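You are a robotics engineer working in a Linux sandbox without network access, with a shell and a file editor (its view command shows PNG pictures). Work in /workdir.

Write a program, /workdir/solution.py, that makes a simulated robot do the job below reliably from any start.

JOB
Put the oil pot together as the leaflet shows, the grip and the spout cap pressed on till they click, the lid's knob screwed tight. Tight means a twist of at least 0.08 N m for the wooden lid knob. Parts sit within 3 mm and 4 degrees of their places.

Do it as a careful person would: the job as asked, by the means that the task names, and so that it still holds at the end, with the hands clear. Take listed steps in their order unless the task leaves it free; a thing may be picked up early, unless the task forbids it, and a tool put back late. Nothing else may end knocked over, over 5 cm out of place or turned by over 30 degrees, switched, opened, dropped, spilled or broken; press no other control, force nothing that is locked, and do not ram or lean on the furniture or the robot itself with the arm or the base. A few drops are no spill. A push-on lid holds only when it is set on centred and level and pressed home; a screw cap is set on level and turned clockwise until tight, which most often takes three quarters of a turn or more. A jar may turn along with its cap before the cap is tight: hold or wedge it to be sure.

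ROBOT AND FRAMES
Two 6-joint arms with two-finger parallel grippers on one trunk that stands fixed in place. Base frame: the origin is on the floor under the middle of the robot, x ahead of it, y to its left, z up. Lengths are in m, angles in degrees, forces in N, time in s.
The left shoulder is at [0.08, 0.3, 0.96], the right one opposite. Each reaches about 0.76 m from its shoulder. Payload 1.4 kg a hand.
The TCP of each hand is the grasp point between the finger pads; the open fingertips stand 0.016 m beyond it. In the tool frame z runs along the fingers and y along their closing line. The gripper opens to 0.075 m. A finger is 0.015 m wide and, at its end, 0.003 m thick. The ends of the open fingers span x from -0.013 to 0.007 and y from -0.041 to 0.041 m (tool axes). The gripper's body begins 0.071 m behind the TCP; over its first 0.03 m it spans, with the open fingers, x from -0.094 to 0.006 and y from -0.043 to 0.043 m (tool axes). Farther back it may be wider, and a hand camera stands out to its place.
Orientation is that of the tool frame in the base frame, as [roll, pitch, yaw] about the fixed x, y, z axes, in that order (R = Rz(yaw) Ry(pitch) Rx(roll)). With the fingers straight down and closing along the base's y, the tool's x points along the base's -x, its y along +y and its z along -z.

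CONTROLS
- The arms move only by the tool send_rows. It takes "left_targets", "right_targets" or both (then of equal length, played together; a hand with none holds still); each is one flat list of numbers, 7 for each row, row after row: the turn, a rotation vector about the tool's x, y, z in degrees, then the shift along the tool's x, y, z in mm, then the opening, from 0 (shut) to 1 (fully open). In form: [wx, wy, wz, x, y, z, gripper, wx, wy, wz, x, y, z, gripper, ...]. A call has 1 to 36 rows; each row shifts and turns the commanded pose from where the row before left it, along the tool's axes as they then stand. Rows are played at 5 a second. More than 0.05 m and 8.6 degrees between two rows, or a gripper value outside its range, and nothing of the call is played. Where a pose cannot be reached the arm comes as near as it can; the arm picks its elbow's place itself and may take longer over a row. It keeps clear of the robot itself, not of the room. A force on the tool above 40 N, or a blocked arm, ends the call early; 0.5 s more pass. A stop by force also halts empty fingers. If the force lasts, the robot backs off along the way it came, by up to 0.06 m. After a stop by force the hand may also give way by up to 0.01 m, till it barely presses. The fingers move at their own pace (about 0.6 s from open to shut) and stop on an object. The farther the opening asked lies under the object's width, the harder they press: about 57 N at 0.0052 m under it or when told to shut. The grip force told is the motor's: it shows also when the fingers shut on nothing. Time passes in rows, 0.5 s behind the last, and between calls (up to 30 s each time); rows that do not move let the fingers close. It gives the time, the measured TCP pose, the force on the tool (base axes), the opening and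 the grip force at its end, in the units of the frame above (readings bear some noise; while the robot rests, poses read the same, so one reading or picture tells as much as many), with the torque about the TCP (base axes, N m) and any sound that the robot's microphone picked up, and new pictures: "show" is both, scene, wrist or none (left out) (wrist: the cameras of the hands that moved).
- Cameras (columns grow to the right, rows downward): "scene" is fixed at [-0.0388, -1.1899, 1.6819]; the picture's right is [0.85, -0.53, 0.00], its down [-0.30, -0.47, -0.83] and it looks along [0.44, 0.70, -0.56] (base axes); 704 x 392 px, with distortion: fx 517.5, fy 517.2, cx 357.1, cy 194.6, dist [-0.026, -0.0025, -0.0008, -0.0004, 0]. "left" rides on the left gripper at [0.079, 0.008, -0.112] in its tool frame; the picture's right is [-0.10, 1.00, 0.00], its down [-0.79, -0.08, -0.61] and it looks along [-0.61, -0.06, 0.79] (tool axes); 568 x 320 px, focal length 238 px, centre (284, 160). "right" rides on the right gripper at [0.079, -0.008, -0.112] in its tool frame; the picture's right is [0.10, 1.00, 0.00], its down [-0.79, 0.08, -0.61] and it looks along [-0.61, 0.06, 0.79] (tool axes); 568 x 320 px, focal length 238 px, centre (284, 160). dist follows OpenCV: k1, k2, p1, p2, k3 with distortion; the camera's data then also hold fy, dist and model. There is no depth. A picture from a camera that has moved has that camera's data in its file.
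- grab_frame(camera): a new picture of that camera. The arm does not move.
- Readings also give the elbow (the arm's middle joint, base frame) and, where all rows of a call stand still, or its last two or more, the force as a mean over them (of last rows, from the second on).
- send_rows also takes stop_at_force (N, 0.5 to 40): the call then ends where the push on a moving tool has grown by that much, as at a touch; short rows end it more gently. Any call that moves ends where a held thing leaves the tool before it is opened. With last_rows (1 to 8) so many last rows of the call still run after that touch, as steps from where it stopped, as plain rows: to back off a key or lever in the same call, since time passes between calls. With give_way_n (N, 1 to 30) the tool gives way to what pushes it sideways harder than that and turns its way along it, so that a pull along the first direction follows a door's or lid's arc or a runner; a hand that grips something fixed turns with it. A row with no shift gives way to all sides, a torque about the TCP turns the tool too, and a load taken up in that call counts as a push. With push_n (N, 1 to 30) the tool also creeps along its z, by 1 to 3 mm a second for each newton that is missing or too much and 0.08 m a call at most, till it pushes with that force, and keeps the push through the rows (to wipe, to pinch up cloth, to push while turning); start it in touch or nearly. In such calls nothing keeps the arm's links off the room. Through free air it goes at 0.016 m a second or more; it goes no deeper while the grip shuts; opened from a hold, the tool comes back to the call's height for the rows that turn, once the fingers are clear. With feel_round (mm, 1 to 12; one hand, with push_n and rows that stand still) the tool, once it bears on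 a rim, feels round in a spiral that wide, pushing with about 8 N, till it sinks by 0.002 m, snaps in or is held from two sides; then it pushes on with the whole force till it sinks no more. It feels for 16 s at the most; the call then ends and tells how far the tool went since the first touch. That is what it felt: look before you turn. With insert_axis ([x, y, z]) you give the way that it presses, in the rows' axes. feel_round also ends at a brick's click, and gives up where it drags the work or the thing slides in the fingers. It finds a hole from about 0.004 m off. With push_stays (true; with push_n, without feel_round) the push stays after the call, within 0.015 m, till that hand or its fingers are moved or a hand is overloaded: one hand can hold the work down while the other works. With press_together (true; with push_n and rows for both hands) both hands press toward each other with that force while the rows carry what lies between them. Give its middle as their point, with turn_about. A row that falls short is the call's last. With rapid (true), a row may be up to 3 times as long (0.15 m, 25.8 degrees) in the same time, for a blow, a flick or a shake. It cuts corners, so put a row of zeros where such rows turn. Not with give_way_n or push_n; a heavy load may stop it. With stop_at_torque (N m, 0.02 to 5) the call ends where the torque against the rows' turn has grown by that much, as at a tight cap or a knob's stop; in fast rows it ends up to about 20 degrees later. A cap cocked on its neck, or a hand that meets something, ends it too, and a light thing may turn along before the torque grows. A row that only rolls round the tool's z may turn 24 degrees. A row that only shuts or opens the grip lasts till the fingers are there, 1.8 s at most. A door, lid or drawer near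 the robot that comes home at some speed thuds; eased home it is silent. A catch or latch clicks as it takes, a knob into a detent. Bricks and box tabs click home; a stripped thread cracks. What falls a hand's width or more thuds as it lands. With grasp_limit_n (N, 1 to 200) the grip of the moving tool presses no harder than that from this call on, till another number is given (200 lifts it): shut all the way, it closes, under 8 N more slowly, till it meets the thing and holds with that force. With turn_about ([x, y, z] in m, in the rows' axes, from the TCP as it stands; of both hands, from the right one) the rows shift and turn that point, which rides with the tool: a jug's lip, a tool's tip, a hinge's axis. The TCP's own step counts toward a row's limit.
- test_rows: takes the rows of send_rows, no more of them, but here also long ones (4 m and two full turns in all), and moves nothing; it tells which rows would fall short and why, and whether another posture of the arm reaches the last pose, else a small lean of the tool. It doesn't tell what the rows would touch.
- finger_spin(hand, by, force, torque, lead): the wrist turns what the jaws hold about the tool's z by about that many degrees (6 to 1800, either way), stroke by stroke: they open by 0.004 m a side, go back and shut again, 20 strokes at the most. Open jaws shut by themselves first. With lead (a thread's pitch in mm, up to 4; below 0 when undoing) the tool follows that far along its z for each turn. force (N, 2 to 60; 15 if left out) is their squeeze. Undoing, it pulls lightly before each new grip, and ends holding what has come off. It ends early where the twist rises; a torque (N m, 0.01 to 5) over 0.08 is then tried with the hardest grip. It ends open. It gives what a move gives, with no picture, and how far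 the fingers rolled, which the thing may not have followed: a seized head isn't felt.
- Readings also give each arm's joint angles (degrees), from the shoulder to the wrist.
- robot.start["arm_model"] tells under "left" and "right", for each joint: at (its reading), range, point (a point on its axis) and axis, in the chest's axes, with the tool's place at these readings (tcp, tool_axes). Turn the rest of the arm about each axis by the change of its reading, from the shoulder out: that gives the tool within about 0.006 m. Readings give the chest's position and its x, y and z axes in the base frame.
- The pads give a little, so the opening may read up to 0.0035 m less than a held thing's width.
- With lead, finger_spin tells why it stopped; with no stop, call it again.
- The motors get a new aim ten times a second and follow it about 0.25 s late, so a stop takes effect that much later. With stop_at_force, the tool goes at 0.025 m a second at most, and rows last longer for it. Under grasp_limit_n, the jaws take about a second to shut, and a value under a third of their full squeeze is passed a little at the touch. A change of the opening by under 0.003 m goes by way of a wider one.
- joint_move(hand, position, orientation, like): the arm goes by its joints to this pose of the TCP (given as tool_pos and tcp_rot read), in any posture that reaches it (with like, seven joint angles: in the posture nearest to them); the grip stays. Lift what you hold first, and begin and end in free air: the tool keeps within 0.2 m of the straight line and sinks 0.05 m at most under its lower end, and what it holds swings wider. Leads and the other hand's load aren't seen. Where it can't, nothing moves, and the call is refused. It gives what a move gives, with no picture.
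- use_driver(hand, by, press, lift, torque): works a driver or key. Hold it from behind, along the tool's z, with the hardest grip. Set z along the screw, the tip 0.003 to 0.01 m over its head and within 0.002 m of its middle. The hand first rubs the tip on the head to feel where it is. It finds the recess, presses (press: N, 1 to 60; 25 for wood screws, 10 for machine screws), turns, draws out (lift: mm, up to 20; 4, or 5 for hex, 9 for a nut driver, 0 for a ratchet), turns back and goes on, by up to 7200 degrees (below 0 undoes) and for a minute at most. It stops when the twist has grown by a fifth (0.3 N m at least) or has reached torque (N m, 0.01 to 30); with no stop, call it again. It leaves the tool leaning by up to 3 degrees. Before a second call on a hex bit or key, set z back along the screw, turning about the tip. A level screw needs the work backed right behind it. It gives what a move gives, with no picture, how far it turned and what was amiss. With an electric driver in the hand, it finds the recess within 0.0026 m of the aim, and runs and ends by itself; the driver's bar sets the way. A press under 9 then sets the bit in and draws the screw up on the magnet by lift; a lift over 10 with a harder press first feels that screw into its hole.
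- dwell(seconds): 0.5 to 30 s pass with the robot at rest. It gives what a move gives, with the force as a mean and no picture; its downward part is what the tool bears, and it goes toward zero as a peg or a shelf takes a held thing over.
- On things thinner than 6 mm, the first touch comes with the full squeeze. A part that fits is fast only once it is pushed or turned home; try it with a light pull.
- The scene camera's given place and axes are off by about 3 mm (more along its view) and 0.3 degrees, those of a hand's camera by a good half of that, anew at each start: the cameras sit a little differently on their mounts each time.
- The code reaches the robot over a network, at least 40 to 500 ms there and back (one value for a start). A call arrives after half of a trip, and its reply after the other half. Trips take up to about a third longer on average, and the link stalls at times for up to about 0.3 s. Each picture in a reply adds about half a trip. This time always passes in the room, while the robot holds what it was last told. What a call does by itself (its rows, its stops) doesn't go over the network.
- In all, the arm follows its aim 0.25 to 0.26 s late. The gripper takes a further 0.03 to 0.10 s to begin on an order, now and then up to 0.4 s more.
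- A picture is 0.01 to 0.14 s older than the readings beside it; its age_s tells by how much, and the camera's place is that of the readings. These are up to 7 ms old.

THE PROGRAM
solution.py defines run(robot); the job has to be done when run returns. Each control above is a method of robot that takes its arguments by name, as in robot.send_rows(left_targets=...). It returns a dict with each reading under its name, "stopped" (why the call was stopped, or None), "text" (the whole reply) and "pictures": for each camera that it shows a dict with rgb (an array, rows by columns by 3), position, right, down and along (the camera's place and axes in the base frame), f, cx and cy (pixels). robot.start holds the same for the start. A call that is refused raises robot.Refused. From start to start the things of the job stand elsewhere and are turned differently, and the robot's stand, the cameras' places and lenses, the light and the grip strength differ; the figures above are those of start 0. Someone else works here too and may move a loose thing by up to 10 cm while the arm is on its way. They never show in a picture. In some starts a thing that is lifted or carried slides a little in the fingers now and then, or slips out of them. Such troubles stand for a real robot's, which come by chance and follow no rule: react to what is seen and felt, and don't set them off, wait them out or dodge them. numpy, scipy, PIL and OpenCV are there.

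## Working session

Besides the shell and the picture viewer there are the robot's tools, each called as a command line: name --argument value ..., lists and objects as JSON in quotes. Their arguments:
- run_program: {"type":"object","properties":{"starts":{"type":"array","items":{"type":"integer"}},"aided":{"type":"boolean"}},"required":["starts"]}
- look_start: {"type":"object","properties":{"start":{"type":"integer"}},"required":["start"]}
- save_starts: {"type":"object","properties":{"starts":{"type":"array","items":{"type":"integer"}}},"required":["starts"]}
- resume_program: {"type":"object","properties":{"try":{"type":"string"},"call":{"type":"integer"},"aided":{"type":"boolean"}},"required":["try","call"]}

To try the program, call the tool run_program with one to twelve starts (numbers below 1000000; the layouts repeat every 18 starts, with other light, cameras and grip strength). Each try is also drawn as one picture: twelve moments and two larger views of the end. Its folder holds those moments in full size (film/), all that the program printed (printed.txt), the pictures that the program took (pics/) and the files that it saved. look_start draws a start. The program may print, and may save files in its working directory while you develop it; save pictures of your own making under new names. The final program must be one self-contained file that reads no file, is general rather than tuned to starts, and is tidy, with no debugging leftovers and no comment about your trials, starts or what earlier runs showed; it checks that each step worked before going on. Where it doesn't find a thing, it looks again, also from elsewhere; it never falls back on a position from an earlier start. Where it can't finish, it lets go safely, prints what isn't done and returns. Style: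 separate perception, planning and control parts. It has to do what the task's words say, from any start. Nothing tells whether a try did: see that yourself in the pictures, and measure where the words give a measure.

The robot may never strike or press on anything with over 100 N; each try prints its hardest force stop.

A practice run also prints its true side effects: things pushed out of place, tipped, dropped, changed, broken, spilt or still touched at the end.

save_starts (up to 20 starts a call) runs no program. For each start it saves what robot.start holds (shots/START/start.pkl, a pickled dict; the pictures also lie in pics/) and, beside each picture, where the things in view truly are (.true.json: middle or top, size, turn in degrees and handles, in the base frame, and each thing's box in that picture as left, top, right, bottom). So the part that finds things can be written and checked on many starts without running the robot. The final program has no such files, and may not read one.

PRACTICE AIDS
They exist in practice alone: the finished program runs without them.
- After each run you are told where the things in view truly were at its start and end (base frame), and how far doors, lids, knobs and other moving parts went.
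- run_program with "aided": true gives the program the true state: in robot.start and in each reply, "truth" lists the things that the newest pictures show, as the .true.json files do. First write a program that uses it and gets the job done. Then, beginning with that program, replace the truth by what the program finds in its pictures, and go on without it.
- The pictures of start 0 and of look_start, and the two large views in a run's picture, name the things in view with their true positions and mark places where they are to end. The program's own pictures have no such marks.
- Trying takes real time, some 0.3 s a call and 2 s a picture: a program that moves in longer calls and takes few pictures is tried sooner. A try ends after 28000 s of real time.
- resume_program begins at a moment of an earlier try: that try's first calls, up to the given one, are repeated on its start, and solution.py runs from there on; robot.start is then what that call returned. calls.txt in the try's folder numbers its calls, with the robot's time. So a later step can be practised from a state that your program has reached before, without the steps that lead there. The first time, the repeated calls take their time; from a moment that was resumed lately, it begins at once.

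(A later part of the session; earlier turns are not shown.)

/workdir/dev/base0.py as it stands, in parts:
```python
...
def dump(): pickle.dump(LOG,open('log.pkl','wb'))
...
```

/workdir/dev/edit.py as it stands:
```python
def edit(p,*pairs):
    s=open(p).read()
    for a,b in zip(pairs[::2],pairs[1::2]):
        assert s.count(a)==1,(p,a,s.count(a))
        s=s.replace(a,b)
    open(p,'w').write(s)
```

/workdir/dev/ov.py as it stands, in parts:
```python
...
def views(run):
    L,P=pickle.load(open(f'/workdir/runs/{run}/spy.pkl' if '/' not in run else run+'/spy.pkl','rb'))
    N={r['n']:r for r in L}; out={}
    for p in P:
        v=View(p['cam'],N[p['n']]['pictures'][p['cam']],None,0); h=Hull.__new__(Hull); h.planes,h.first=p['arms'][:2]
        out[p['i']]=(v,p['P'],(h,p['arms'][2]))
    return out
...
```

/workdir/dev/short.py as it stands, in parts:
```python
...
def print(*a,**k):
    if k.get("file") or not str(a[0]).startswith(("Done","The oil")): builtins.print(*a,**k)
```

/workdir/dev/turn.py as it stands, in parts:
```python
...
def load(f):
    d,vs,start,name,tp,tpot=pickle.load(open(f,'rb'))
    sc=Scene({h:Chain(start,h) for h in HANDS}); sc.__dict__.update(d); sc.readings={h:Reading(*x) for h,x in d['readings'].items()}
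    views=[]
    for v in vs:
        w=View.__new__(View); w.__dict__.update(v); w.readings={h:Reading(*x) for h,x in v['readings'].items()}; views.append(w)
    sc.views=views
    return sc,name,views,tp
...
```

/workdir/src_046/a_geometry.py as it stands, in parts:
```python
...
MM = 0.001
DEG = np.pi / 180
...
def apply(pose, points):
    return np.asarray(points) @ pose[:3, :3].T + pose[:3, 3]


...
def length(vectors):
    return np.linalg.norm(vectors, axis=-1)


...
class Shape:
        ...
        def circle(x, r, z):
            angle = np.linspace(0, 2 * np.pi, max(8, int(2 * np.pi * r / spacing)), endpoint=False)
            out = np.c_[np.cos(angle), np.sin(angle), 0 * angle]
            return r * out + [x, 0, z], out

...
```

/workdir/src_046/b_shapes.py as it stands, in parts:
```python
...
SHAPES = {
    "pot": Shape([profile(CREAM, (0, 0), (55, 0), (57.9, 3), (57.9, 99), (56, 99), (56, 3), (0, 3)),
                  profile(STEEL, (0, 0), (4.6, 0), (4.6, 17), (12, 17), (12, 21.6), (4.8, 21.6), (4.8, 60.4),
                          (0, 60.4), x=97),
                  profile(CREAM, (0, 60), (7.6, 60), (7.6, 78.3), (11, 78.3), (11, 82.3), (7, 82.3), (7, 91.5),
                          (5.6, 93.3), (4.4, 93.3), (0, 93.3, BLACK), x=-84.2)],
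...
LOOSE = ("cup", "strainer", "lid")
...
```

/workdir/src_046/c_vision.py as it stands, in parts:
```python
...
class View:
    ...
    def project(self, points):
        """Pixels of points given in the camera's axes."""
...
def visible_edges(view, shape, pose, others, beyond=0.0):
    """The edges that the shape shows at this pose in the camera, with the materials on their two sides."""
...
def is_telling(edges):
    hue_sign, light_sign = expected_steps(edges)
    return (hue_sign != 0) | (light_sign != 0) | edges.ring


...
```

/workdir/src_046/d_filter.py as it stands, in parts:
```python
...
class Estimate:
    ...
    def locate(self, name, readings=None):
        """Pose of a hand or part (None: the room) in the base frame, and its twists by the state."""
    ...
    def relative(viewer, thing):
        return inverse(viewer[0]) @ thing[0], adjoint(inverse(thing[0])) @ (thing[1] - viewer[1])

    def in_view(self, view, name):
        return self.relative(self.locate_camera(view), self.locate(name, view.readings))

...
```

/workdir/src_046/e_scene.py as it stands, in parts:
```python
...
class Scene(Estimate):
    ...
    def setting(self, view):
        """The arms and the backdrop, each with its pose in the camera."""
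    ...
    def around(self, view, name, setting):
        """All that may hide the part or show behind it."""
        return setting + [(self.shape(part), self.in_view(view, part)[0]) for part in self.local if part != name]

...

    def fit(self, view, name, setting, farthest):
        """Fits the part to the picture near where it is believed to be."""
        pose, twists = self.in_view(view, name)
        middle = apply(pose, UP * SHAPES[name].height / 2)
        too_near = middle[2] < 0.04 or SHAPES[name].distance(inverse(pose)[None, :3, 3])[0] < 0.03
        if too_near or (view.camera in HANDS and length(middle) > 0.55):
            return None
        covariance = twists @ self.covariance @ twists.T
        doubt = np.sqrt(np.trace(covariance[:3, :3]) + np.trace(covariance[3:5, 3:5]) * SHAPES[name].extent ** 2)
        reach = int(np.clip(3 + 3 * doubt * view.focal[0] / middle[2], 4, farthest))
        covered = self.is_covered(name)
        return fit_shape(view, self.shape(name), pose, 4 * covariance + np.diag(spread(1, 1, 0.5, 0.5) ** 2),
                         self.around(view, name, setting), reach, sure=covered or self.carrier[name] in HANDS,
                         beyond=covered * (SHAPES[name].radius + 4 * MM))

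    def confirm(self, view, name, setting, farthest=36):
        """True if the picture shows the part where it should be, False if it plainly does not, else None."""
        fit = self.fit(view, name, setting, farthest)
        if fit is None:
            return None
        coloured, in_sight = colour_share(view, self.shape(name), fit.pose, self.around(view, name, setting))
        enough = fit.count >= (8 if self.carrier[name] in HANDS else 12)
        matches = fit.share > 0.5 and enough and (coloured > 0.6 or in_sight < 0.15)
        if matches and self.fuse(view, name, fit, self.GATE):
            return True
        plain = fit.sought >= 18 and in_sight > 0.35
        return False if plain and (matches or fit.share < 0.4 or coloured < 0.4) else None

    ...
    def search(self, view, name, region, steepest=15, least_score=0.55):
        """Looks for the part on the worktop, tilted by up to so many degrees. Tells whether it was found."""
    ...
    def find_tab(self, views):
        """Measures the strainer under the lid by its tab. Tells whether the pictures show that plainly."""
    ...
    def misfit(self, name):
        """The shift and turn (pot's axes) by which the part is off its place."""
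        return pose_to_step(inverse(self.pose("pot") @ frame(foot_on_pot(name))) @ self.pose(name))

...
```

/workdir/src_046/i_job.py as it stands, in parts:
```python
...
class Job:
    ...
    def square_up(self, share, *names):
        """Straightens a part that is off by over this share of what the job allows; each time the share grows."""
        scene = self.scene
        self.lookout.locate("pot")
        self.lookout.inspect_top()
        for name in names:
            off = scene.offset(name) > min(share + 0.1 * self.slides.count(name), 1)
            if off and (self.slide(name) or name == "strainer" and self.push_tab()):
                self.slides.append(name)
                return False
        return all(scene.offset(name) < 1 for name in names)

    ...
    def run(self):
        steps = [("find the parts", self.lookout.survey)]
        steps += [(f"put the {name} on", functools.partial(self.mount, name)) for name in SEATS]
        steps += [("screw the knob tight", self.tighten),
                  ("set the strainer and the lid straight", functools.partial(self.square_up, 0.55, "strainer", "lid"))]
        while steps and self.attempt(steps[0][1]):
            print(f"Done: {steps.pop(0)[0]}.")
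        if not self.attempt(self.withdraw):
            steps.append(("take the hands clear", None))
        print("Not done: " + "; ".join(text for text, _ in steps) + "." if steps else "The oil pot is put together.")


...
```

```bash
cd /workdir && export OMP_NUM_THREADS=1 && cat > dev/tab.py <<'E'
exec(open('/workdir/dev/top.py').read().split("def one(")[0])
def one(f):
    sc,(t,yaw)=pickle.load(open(f,'rb'))
    r=sc.find_tab(sc.views)
    e=np.r_[np.concatenate([sc.misfit(p)[:2] for p in LOOSE])/MM,sc.misfit('strainer')[5]/DEG]
    tw=sc.relative(sc.locate('pot'),sc.locate('strainer'))[1]; sd=np.sqrt(np.diag(tw@sc.covariance@tw.T))[[0,1,5]]/[MM,MM,DEG]
    return np.r_[e-t,bool(r),e,t,sd]
if __name__=='__main__':
    from multiprocessing import Pool
    fs=sorted(glob.glob('/workdir/dev/tabs/*.pkl')); t0=time.time()
    E=np.array(Pool(2).map(one,fs,1)); ok=E[:,7]>0; fs=np.array(fs)[ok]; E=E[ok]
    pickle.dump((E,fs),open('/tmp/top.pkl','wb'))
    print(sys.argv[1:],len(E),'%.0fs'%(time.time()-t0),'cup xy, str xy, lid xy, turn: mean',E[:,:7].mean(0).round(2).tolist(),'rms',np.sqrt((E[:,:7]**2).mean(0)).round(2).tolist(),'max',np.abs(E[:,:7]).max(0).round(1).tolist())
    if '-v' in sys.argv:
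        for i in np.argsort(-np.maximum(length(E[:,2:4])/3,np.abs(E[:,6])/4))[:10]: print(fs[i][18:],E[i,:7],'true',E[i,15:22],'sd',E[i,22:])
E
python dev/tab.py -v
python - <<'E'
import re
s=open('/workdir/src/e_scene.py').read()
a=s.index('    def fit(self'); b=s.index('    def confirm(')
import textwrap
t=textwrap.dedent(s[a:b]).replace('radius + 4 * MM','radius - MM')
open('/tmp/p1.py','w').write(t+'\nScene.fit=fit\n')
E
python dev/tab.py -v /tmp/p1.py
```

```text
['-v'] 129 189s cup xy, str xy, lid xy, turn: mean [0.0, -0.35, -0.1, 0.07, -0.05, -0.28, 0.21] rms [0.42, 0.65, 0.69, 0.87, 0.4, 0.57, 0.73] max [1.2, 1.3, 2.1, 4.3, 1.0, 1.5, 2.4]
028_start144_484.pkl [ 0.9 -0.1 -0.5 -4.3  0.6 -0.4  0.9] true [-1.8 -1.7 -0.5  0.1 -0.1  0.9  0.2] sd [0.7 0.6 0.6]
027_start126_484.pkl [ 0.6  0.4  0.7 -2.7  0.5  0.1 -0.3] true [-0.2 -1.1  0.3  0.  -1.   0.1 -1.7] sd [0.7 0.6 0.6]
028_start144_454.pkl [ 0.7  0.1  0.6 -2.6  0.6  0.6 -0.8] true [-1.8 -1.7 -2.5 -2.5 -3.4 -4.4  1.2] sd [0.8 0.6 0.7]
033_start238_544.pkl [-0.1  0.6  1.   2.3 -0.3  0.5  1.4] true [-2.1  0.4 -3.5 -0.3 -3.1  0.4 -3.2] sd [0.8 0.7 0.8]
045_start10_650.pkl [-0.5  0.7  0.2 -2.2 -0.   0.2 -0.2] true [ 0.4 -0.5  0.7  1.8  0.5  0.4 -1.5] sd [0.9 0.7 0.8]
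045_start10_627.pkl [-0.3  0.5  0.6 -2.1  0.1  0.3  0.6] true [ 0.4 -0.5  0.2  1.9 -0.4  0.6 -3.5] sd [0.8 0.7 0.8]
033_start4_508.pkl [-0.3 -0.3 -2.1  0.4 -0.2 -0.2  0.7] true [ 0.9 -0.2  2.1  1.4  0.8  1.8  0.9] sd [0.6 0.4 0.6]
030_start172_537.pkl [-0.3 -0.3  1.4 -1.5 -0.4  0.5 -0.4] true [ 0.9 -0.9 -0.1  0.4  0.9 -0.9  2.6] sd [0.9 0.8 0.9]
033_start238_573.pkl [ 0.2 -0.1 -1.1  1.5  0.2  0.1  2. ] true [-1.1  0.5  0.6 -1.   2.  -1.3 -3.2] sd [0.8 0.5 0.7]
030_start178_518.pkl [ 0.  -0.8 -1.4  1.2  0.4  0.1  0.9] true [-1.   1.3 -0.1 -0.3 -0.3 -1.8 -0.7] sd [0.6 0.5 0.5]
['-v', '/tmp/p1.py'] 129 201s cup xy, str xy, lid xy, turn: mean [0.02, -0.34, -0.1, 0.16, -0.05, -0.29, 0.28] rms [0.42, 0.67, 0.69, 0.74, 0.4, 0.57, 0.79] max [1.3, 1.4, 2.4, 2.3, 1.1, 1.5, 2.2]
033_start236_481.pkl [-0.  -0.   2.4 -0.1  0.2 -0.6 -2.2] true [-0.6  0.3 -0.7  1.1 -0.6  0.3  1.6] sd [0.4 0.3 0.2]
028_start151_486.pkl [-0.5 -0.3 -0.7  2.3  0.3  0.2  0.1] true [-0.9 -0.8 -1.3 -0.3 -1.9 -0.7 -0.7] sd [0.3 0.3 0.2]
030_start176_470.pkl [ 0.7 -0.5 -1.2  1.8  0.4 -0.   1.2] true [ 0.9  0.6  0.9 -0.9  0.9 -2.4  0.9] sd [0.4 0.3 0.2]
030_start176_440.pkl [ 0.7 -0.4 -1.   1.9 -0.6 -0.1  0.6] true [ 0.9  0.6  2.3  2.   2.9  0.6 -5.1] sd [0.3 0.3 0.2]
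033_start4_479.pkl [-0.6  0.2 -1.9 -0.9 -0.6 -0.2  0.4] true [  1.9  -1.2   0.8  -1.6   0.   -3.2 -19.1] sd [0.4 0.3 0.3]
033_start238_544.pkl [ 0.   0.7 -1.5  1.3 -0.1  0.5  1.8] true [-2.1  0.4 -3.5 -0.3 -3.1  0.4 -3.2] sd [0.5 0.4 0.3]
028_start122_501.pkl [-0.1 -1.2 -1.4  1.3  0.1 -0.6  1.1] true [ 0.8  1.4 -0.9 -0.2 -1.  -1.7  1.8] sd [0.3 0.3 0.2]
033_start238_604.pkl [-0.6  0.7 -1.3  1.4  0.3 -0.   0.4] true [-0.1 -0.4  0.6 -1.  -0.1 -0.4 -3.2] sd [0.6 0.8 0.7]
030_start178_518.pkl [ 0.1 -0.8 -0.8  1.7  0.4  0.1  0.6] true [-1.   1.3 -0.1 -0.3 -0.3 -1.8 -0.7] sd [0.5 0.5 0.2]
044_start238_492.pkl [-0.3 -0.8 -1.7 -0.6  0.3 -0.3  2.2] true [ 0.9 -1.2  0.2 -0.7 -1.  -2.3  0.9] sd [0.4 0.4 0.3]
```

```bash
cd /workdir && export OMP_NUM_THREADS=1 && cat > dev/tabov.py <<'E'
exec(open('/workdir/dev/top.py').read().split("def one(")[0])
rows=[]
for n in [a for a in sys.argv[1:] if 'start' in a]:
    sc,(t,yaw)=pickle.load(open(f'/workdir/dev/tabs/{n}.pkl','rb')); sc.find_tab(sc.views); row=[]
    for v in sc.views[:4]:
        pose=sc.in_view(v,'strainer')[0]; e=visible_edges(v,SHAPES['strainer'],pose,sc.around(v,'strainer',sc.setting(v)),0.054)
        c=v.project(apply(pose,np.array([0,-.012,.02]))); K=3
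        M=np.array([[K,0,300-K*c[0]],[0,K,210-K*c[1]]]); im=cv2.warpAffine(v.rgb[...,::-1].copy(),M,(600,420),flags=cv2.INTER_CUBIC)
        for p,tl in zip(e.pixels[::2],is_telling(e)[::2]): cv2.circle(im,tuple((M@np.r_[p,1]).round().astype(int).tolist()),1,(255,0,0) if tl else (0,255,255),-1)
        row.append(im)
    row+=[row[0]*0]*(4-len(row)); rows+=[np.hstack(row[:2]),np.hstack(row[2:])]
cv2.imwrite('/workdir/pics/ov.png',np.vstack(rows))
E
python dev/tabov.py 028_start144_484
```

```text
(no output)
```

View /workdir/pics/ov.png

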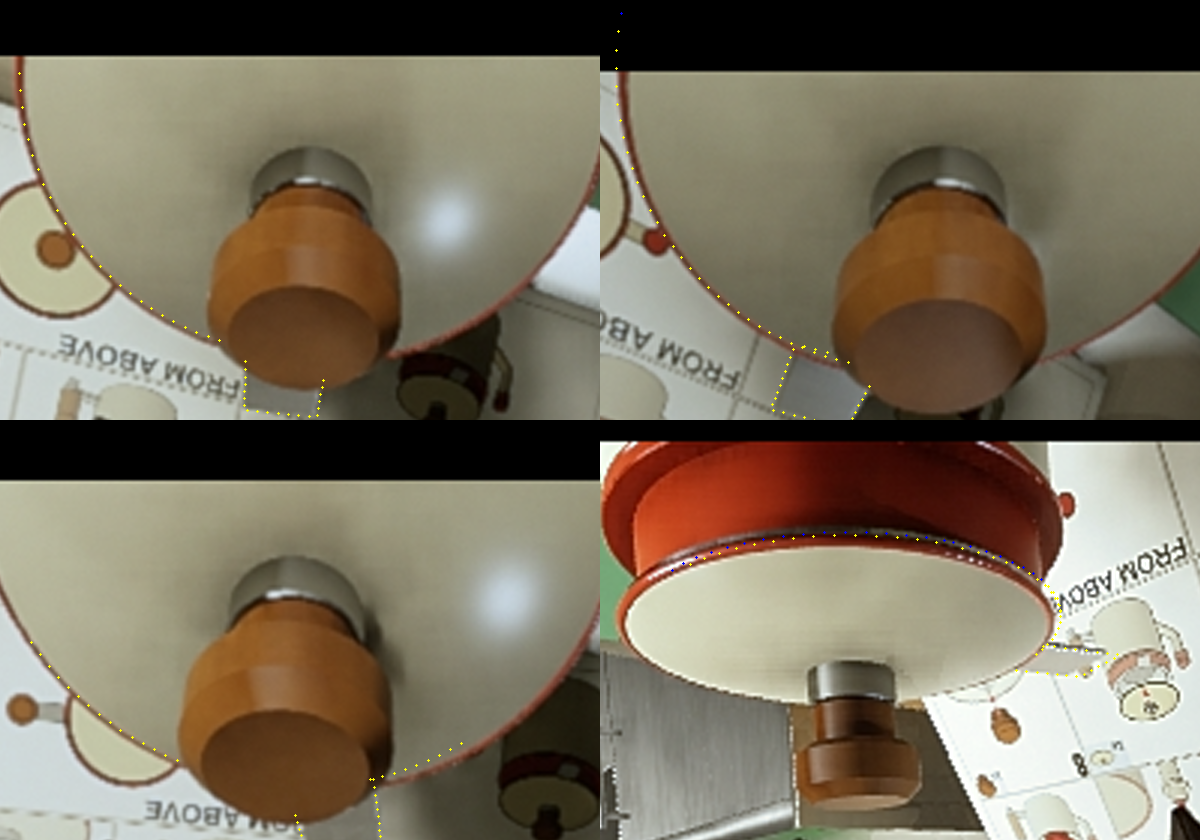

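```bash
cd /workdir && export OMP_NUM_THREADS=1 && cp /tmp/top.pkl /tmp/top_p1.pkl && python - <<'E'
import pickle,numpy as np,re,collections
np.set_printoptions(suppress=True,linewidth=200,precision=1)
E,fs=pickle.load(open('/tmp/top_p1.pkl','rb'))
L=lambda v:np.hypot(*v)
by=collections.defaultdict(list)
for e,f in zip(E,fs):
    m=re.search(r'(\d+_start\d+)_(\d+)',f); by[m.group(1)].append((int(m.group(2)),e))
for k,v in by.items():
    print(k,' | '.join('s %.1f/%.1f l %.1f/%.1f t %.1f/%.1f'%(L(e[10:12]),L(e[17:19]),L(e[12:14]),L(e[19:21]),e[14],e[21]) for n,e in sorted(v,key=lambda x:x[0])))
E
```

```text
027_start101 s 0.8/0.8 l 2.6/1.0 t 2.0/2.0 | s 0.8/0.8 l 0.4/1.0 t 2.1/2.0 | s 0.3/1.0 l 0.6/1.3 t 0.5/0.0
027_start125 s 2.3/2.7 l 2.0/1.5 t 0.5/0.2 | s 0.2/0.9 l 0.9/0.9 t -1.1/0.2
027_start126 s 2.1/1.9 l 1.8/2.4 t -1.5/-1.7 | s 0.5/0.3 l 0.5/1.0 t -2.4/-1.7
027_start133 s 4.2/4.3 l 4.7/5.6 t 0.8/0.3 | s 1.6/0.9 l 0.9/0.4 t 0.3/-0.7
027_start136 s 1.5/1.3 l 1.4/0.8 t -10.2/-10.8 | s 1.9/1.7 l 1.2/0.8 t -1.5/0.2
027_start139 s 3.2/3.2 l 4.0/4.1 t -3.5/-3.5 | s 0.2/0.6 l 1.8/1.1 t 0.7/0.5 | s 0.4/1.6 l 2.9/2.2 t 1.7/0.5 | s 0.5/0.7 l 2.4/2.2 t 2.1/1.5 | s 0.6/1.6 l 3.1/3.2 t 2.2/1.5 | s 0.3/1.6 l 2.9/3.2 t 2.5/1.5 | s 0.5/1.7 l 2.7/2.2 t 2.5/1.5
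027_start142 s 3.1/3.7 l 1.6/1.3 t -8.0/-9.1 | s 1.8/1.0 l 2.3/1.9 t 0.0/-0.1 | s 0.9/1.0 l 0.9/1.0 t 0.5/-0.1
027_start150 s 1.6/1.9 l 2.7/2.2 t -2.5/-2.5 | s 0.6/1.5 l 1.1/1.2 t 2.2/2.5
028_start122 s 3.1/3.5 l 4.0/4.4 t -1.9/-2.2 | s 0.4/0.2 l 2.2/2.0 t -1.9/-2.2 | s 2.5/0.9 l 2.5/2.0 t 2.9/1.8 | s 0.4/0.9 l 0.3/0.4 t 2.1/1.8
028_start131 s 2.3/2.2 l 3.4/2.9 t -2.1/-2.0 | s 1.2/0.6 l 0.4/1.3 t -0.5/-2.0
028_start137 s 2.7/4.4 l 3.9/4.6 t 2.1/2.0 | s 1.0/1.9 l 0.9/0.1 t 3.2/3.0 | s 1.1/0.5 l 2.0/1.3 t 0.6/0.0 | s 0.7/1.4 l 0.5/1.1 t 0.8/1.0
028_start143 s 3.2/3.2 l 2.9/2.5 t 1.6/1.5 | s 0.1/0.4 l 0.8/0.8 t 0.1/0.5 | s 0.3/0.2 l 0.6/0.4 t -0.5/-0.5
028_start144 s 4.2/3.5 l 4.7/5.6 t 0.7/1.2 | s 1.6/0.6 l 0.9/0.9 t 0.0/0.2
028_start146 s 2.8/1.8 l 1.3/0.9 t -0.2/0.9
028_start148 s 3.2/3.0 l 3.8/4.2 t -8.0/-9.4 | s 3.6/2.7 l 2.9/3.1 t 4.0/2.9 | s 1.8/1.4 l 1.4/1.2 t 3.7/3.9 | s 1.5/1.3 l 1.3/1.2 t 0.7/0.9
028_start151 s 2.8/1.3 l 1.7/2.0 t -0.5/-0.7 | s 2.4/1.5 l 1.8/1.0 t -0.8/-0.7
028_start155 s 3.5/3.7 l 3.9/4.4 t -5.6/-6.5 | s 1.4/1.6 l 1.9/2.1 t 1.5/1.5 | s 0.7/1.4 l 1.2/0.9 t 1.7/0.5
030_start166 s 1.2/0.8 l 2.8/2.2 t -2.4/-3.1 | s 1.0/1.9 l 3.4/3.4 t 0.2/0.9 | s 0.4/0.7 l 0.3/0.8 t 0.9/0.9
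030_start167 s 1.9/1.2 l 3.0/3.3 t -3.2/-4.0 | s 2.8/1.4 l 3.1/3.1 t 3.2/1.0 | s 1.3/1.5 l 0.8/0.9 t 1.8/2.0 | s 1.6/2.0 l 1.2/1.3 t 1.8/0.0
030_start168 s 4.2/3.4 l 2.2/2.4 t -3.4/-4.3 | s 2.3/2.3 l 1.0/1.1 t 1.2/1.7
030_start169 s 4.5/4.5 l 3.1/3.2 t -1.6/-2.0 | s 1.1/0.8 l 0.6/0.1 t -1.5/-2.0
030_start170 s 3.0/3.0 l 4.5/4.6 t -1.6/-2.0 | s 1.3/0.8 l 0.4/0.9 t -1.4/-2.0
030_start171 s 3.5/3.3 l 3.8/4.0 t 1.6/0.9 | s 1.3/1.1 l 1.3/1.0 t -0.4/-0.1
030_start172 s 3.2/2.4 l 4.0/4.8 t 2.7/2.6 | s 0.4/0.4 l 0.6/1.3 t 3.6/2.6 | s 1.1/0.9 l 0.6/1.1 t 1.9/0.6
030_start175 s 3.1/3.8 l 4.0/3.4 t -1.8/-1.7 | s 0.5/1.3 l 0.4/0.6 t -1.5/-1.7
030_start176 s 4.1/3.0 l 2.4/3.0 t -4.5/-5.1 | s 0.9/1.3 l 2.8/2.6 t 2.2/0.9 | s 0.9/0.9 l 0.7/0.6 t 1.7/0.9
030_start178 s 3.3/2.8 l 3.4/3.1 t 0.5/0.3 | s 1.6/0.3 l 1.7/1.8 t -0.1/-0.7
032_start238 s 3.2/3.5 l 5.2/5.6 t -23.7/-23.5 | s 0.7/1.3 l 1.1/1.4 t 0.3/0.5
032_start241 s 4.3/4.0 l 2.6/3.0 t -0.4/-0.4 | s 1.3/1.3 l 1.2/1.9 t -0.2/-0.4
033_start100 s 3.1/3.1 l 3.0/3.8 t 0.9/-0.1 | s 0.6/1.7 l 0.6/0.8 t 2.2/0.9
033_start10 s 3.2/4.1 l 2.2/3.0 t 3.5/3.2 | s 1.6/2.5 l 1.3/2.0 t 0.0/-0.8
033_start11 s 3.9/4.0 l 3.7/3.2 t 0.8/0.7 | s 0.1/0.7 l 0.5/1.1 t 0.7/0.7
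033_start125 s 3.7/4.6 l 4.0/4.2 t 0.7/0.5 | s 0.3/0.4 l 0.9/0.3 t -0.4/-0.5
033_start142 s 3.8/3.1 l 2.1/2.7 t -2.7/-2.8 | s 0.7/0.7 l 2.2/1.2 t -2.3/-1.8 | s 0.3/1.1 l 2.4/1.8 t 0.9/1.2 | s 0.2/0.3 l 1.0/0.5 t 1.7/1.2
033_start209 s 3.2/3.3 l 3.9/4.3 t 3.2/3.3 | s 0.4/1.2 l 2.1/2.0 t 0.4/0.3 | s 1.4/1.6 l 0.2/0.3 t 1.9/1.3
033_start210 s 2.4/2.5 l 2.1/2.0 t 0.3/-0.3 | s 1.5/0.9 l 0.8/0.9 t 1.4/-0.3
033_start230 s 3.4/2.8 l 2.3/2.4 t 3.2/2.2 | s 1.6/0.6 l 1.5/0.9 t 0.9/1.2
033_start236 s 2.1/3.4 l 1.8/2.5 t 0.8/1.6 | s 2.0/1.3 l 0.5/0.7 t -0.5/1.6
033_start238 s 5.0/3.5 l 3.4/3.2 t -1.4/-3.2 | s 0.3/1.2 l 2.5/2.4 t -2.7/-3.2 | s 0.8/1.2 l 0.5/0.4 t -2.8/-3.2
033_start241 s 3.1/3.6 l 1.9/3.1 t -0.1/0.0 | s 0.4/0.5 l 2.4/2.2 t -1.8/0.0 | s 2.0/1.2 l 2.0/1.3 t -1.3/-1.0
033_start4 s 2.7/1.8 l 3.5/3.2 t -18.7/-19.1 | s 1.6/2.5 l 1.8/2.0 t 1.0/0.9 | s 0.6/2.2 l 1.3/1.5 t 0.7/0.9
044_start11 s 3.3/3.8 l 4.6/4.5 t 2.1/2.0 | s 0.4/0.8 l 1.0/0.1 t 1.8/1.0 | s 0.9/0.6 l 1.8/1.1 t 1.0/1.0
044_start209 s 3.6/3.9 l 3.4/3.1 t -3.2/-3.3 | s 1.6/1.8 l 1.6/1.3 t 1.5/1.7 | s 0.8/0.6 l 0.7/0.4 t 2.2/1.7
044_start238 s 4.1/2.9 l 4.5/4.7 t -3.2/-5.1 | s 2.0/0.7 l 2.7/2.5 t 3.0/0.9 | s 0.4/0.9 l 1.2/2.0 t 1.4/1.9
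044_start241 s 4.0/4.0 l 2.8/2.8 t 3.8/3.9 | s 1.9/2.4 l 0.5/1.0 t 0.1/-0.1
044_start250 s 4.2/4.4 l 4.6/5.1 t 3.4/3.5 | s 1.0/0.7 l 1.5/1.5 t -0.6/0.5
044_start253 s 3.2/2.4 l 2.4/2.8 t 2.3/3.3 | s 0.6/0.4 l 1.9/1.6 t -0.1/0.3 | s 1.5/0.7 l 1.9/1.9 t 0.8/-0.1
044_start8 s 3.9/3.4 l 4.1/5.1 t -1.9/-3.0 | s 1.1/1.4 l 2.1/2.3 t 1.2/1.0 | s 0.3/0.5 l 1.0/0.9 t 0.5/0.0
045_start10 s 3.1/2.6 l 3.1/2.9 t -2.2/-2.5 | s 1.3/1.9 l 1.0/0.8 t -2.2/-3.5 | s 1.6/1.9 l 1.0/0.7 t -0.7/-1.5
```

```bash
cd /workdir && export OMP_NUM_THREADS=1 && python - <<'E'
import pickle,numpy as np,re,collections
np.set_printoptions(suppress=True,linewidth=200,precision=1)
E,fs=pickle.load(open('/tmp/top_p1.pkl','rb'))
t=np.hypot(*E[:,15:17].T); e=np.hypot(*E[:,8:10].T)
print('true',np.sort(t)[::-1][:40]); print('est',np.sort(e)[::-1][:40])
last={}
for i,f in enumerate(fs): last[re.search(r'\d+_start\d+',f).group(0)]=i
i=list(last.values()); print('final true',np.sort(t[i])[::-1]); print('final est ',e[i][np.argsort(t[i])[::-1]])
E
cat dev/meas.py
```

```text
true [2.6 2.5 2.5 2.4 2.4 2.4 2.4 2.4 2.4 2.4 2.3 2.3 2.3 2.3 2.3 2.2 2.2 2.2 2.1 2.1 2.1 2.1 2.1 2.1 2.1 2.1 2.1 2.1 2.1 2.1 2.1 2.1 2.  2.  2.  2.  1.8 1.8 1.8 1.6]
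est [2.4 2.2 2.2 2.1 2.1 2.1 2.1 2.  2.  2.  2.  2.  2.  2.  2.  2.  2.  1.9 1.9 1.9 1.9 1.9 1.9 1.9 1.9 1.8 1.8 1.8 1.8 1.8 1.8 1.8 1.7 1.7 1.7 1.7 1.7 1.6 1.6 1.6]
final true [2.5 2.3 2.3 2.1 2.1 2.1 2.1 2.1 2.  1.8 1.6 1.6 1.6 1.6 1.5 1.5 1.5 1.5 1.5 1.5 1.4 1.4 1.3 1.3 1.2 1.2 1.2 1.2 1.1 1.1 1.1 1.1 1.1 1.1 1.  1.  1.  1.  0.9 0.9 0.9 0.7 0.7 0.7 0.5 0.5 0.4 0.3 0.1]
final est  [2.1 1.8 1.2 2.  1.7 1.6 1.3 0.9 1.4 1.9 1.1 1.2 0.7 0.9 1.2 1.9 2.  1.3 1.2 1.8 0.5 1.8 0.7 1.6 1.5 0.9 2.  1.9 0.8 0.7 1.2 1.4 1.7 1.5 1.  0.9 0.6 1.9 0.7 1.  1.4 1.1 0.7 0.5 0.2 0.4 0.8 1.1 0.2]
import numpy as np,sys
# start pot(x y yaw) cup(x y) strainer(x y yaw) lid(x y), mm
for l in sys.stdin:
    s,px,py,pw,cx,cy,sx,sy,sw,lx,ly=map(float,l.split()); a,b=np.radians([pw,sw])
    ax=np.array([px,py])-7*np.array([np.cos(a),np.sin(a)]); st=np.array([sx,sy])+13.5*np.array([-np.sin(b),np.cos(b)])
    print(int(s),'cup %.1f strainer %.1f lid %.1f mm; strainer turn %d'%(*[np.linalg.norm(p-ax) for p in ([cx,cy],st,[lx,ly])],sw-pw))
```

```bash
cd /workdir && python - <<'E'
import sys; sys.path.insert(0,'dev')
from edit import edit
edit('src/i_job.py','share + 0.1 * self.slides.count(name)','share + 0.05 * self.slides.count(name)')
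edit('src/i_job.py','self.square_up, 0.55,','self.square_up, 0.42,')
E
./mk.sh && diff solution.py solution_046.py; python -m pyflakes solution.py 2>&1 | head; cp solution.py solution_048.py; rm -rf src_048; cp -r src src_048; md5sum solution.py
```

```text
2376c2376
<             off = scene.offset(name) > min(share + 0.05 * self.slides.count(name), 1)
---
>             off = scene.offset(name) > min(share + 0.1 * self.slides.count(name), 1)
2423c2423
<                   ("set the strainer and the lid straight", functools.partial(self.square_up, 0.42, "strainer", "lid"))]
---
>                   ("set the strainer and the lid straight", functools.partial(self.square_up, 0.55, "strainer", "lid"))]
python3.13: No module named pyflakes
c1d48ed340463627633dda715e61b0a6  solution.py
```

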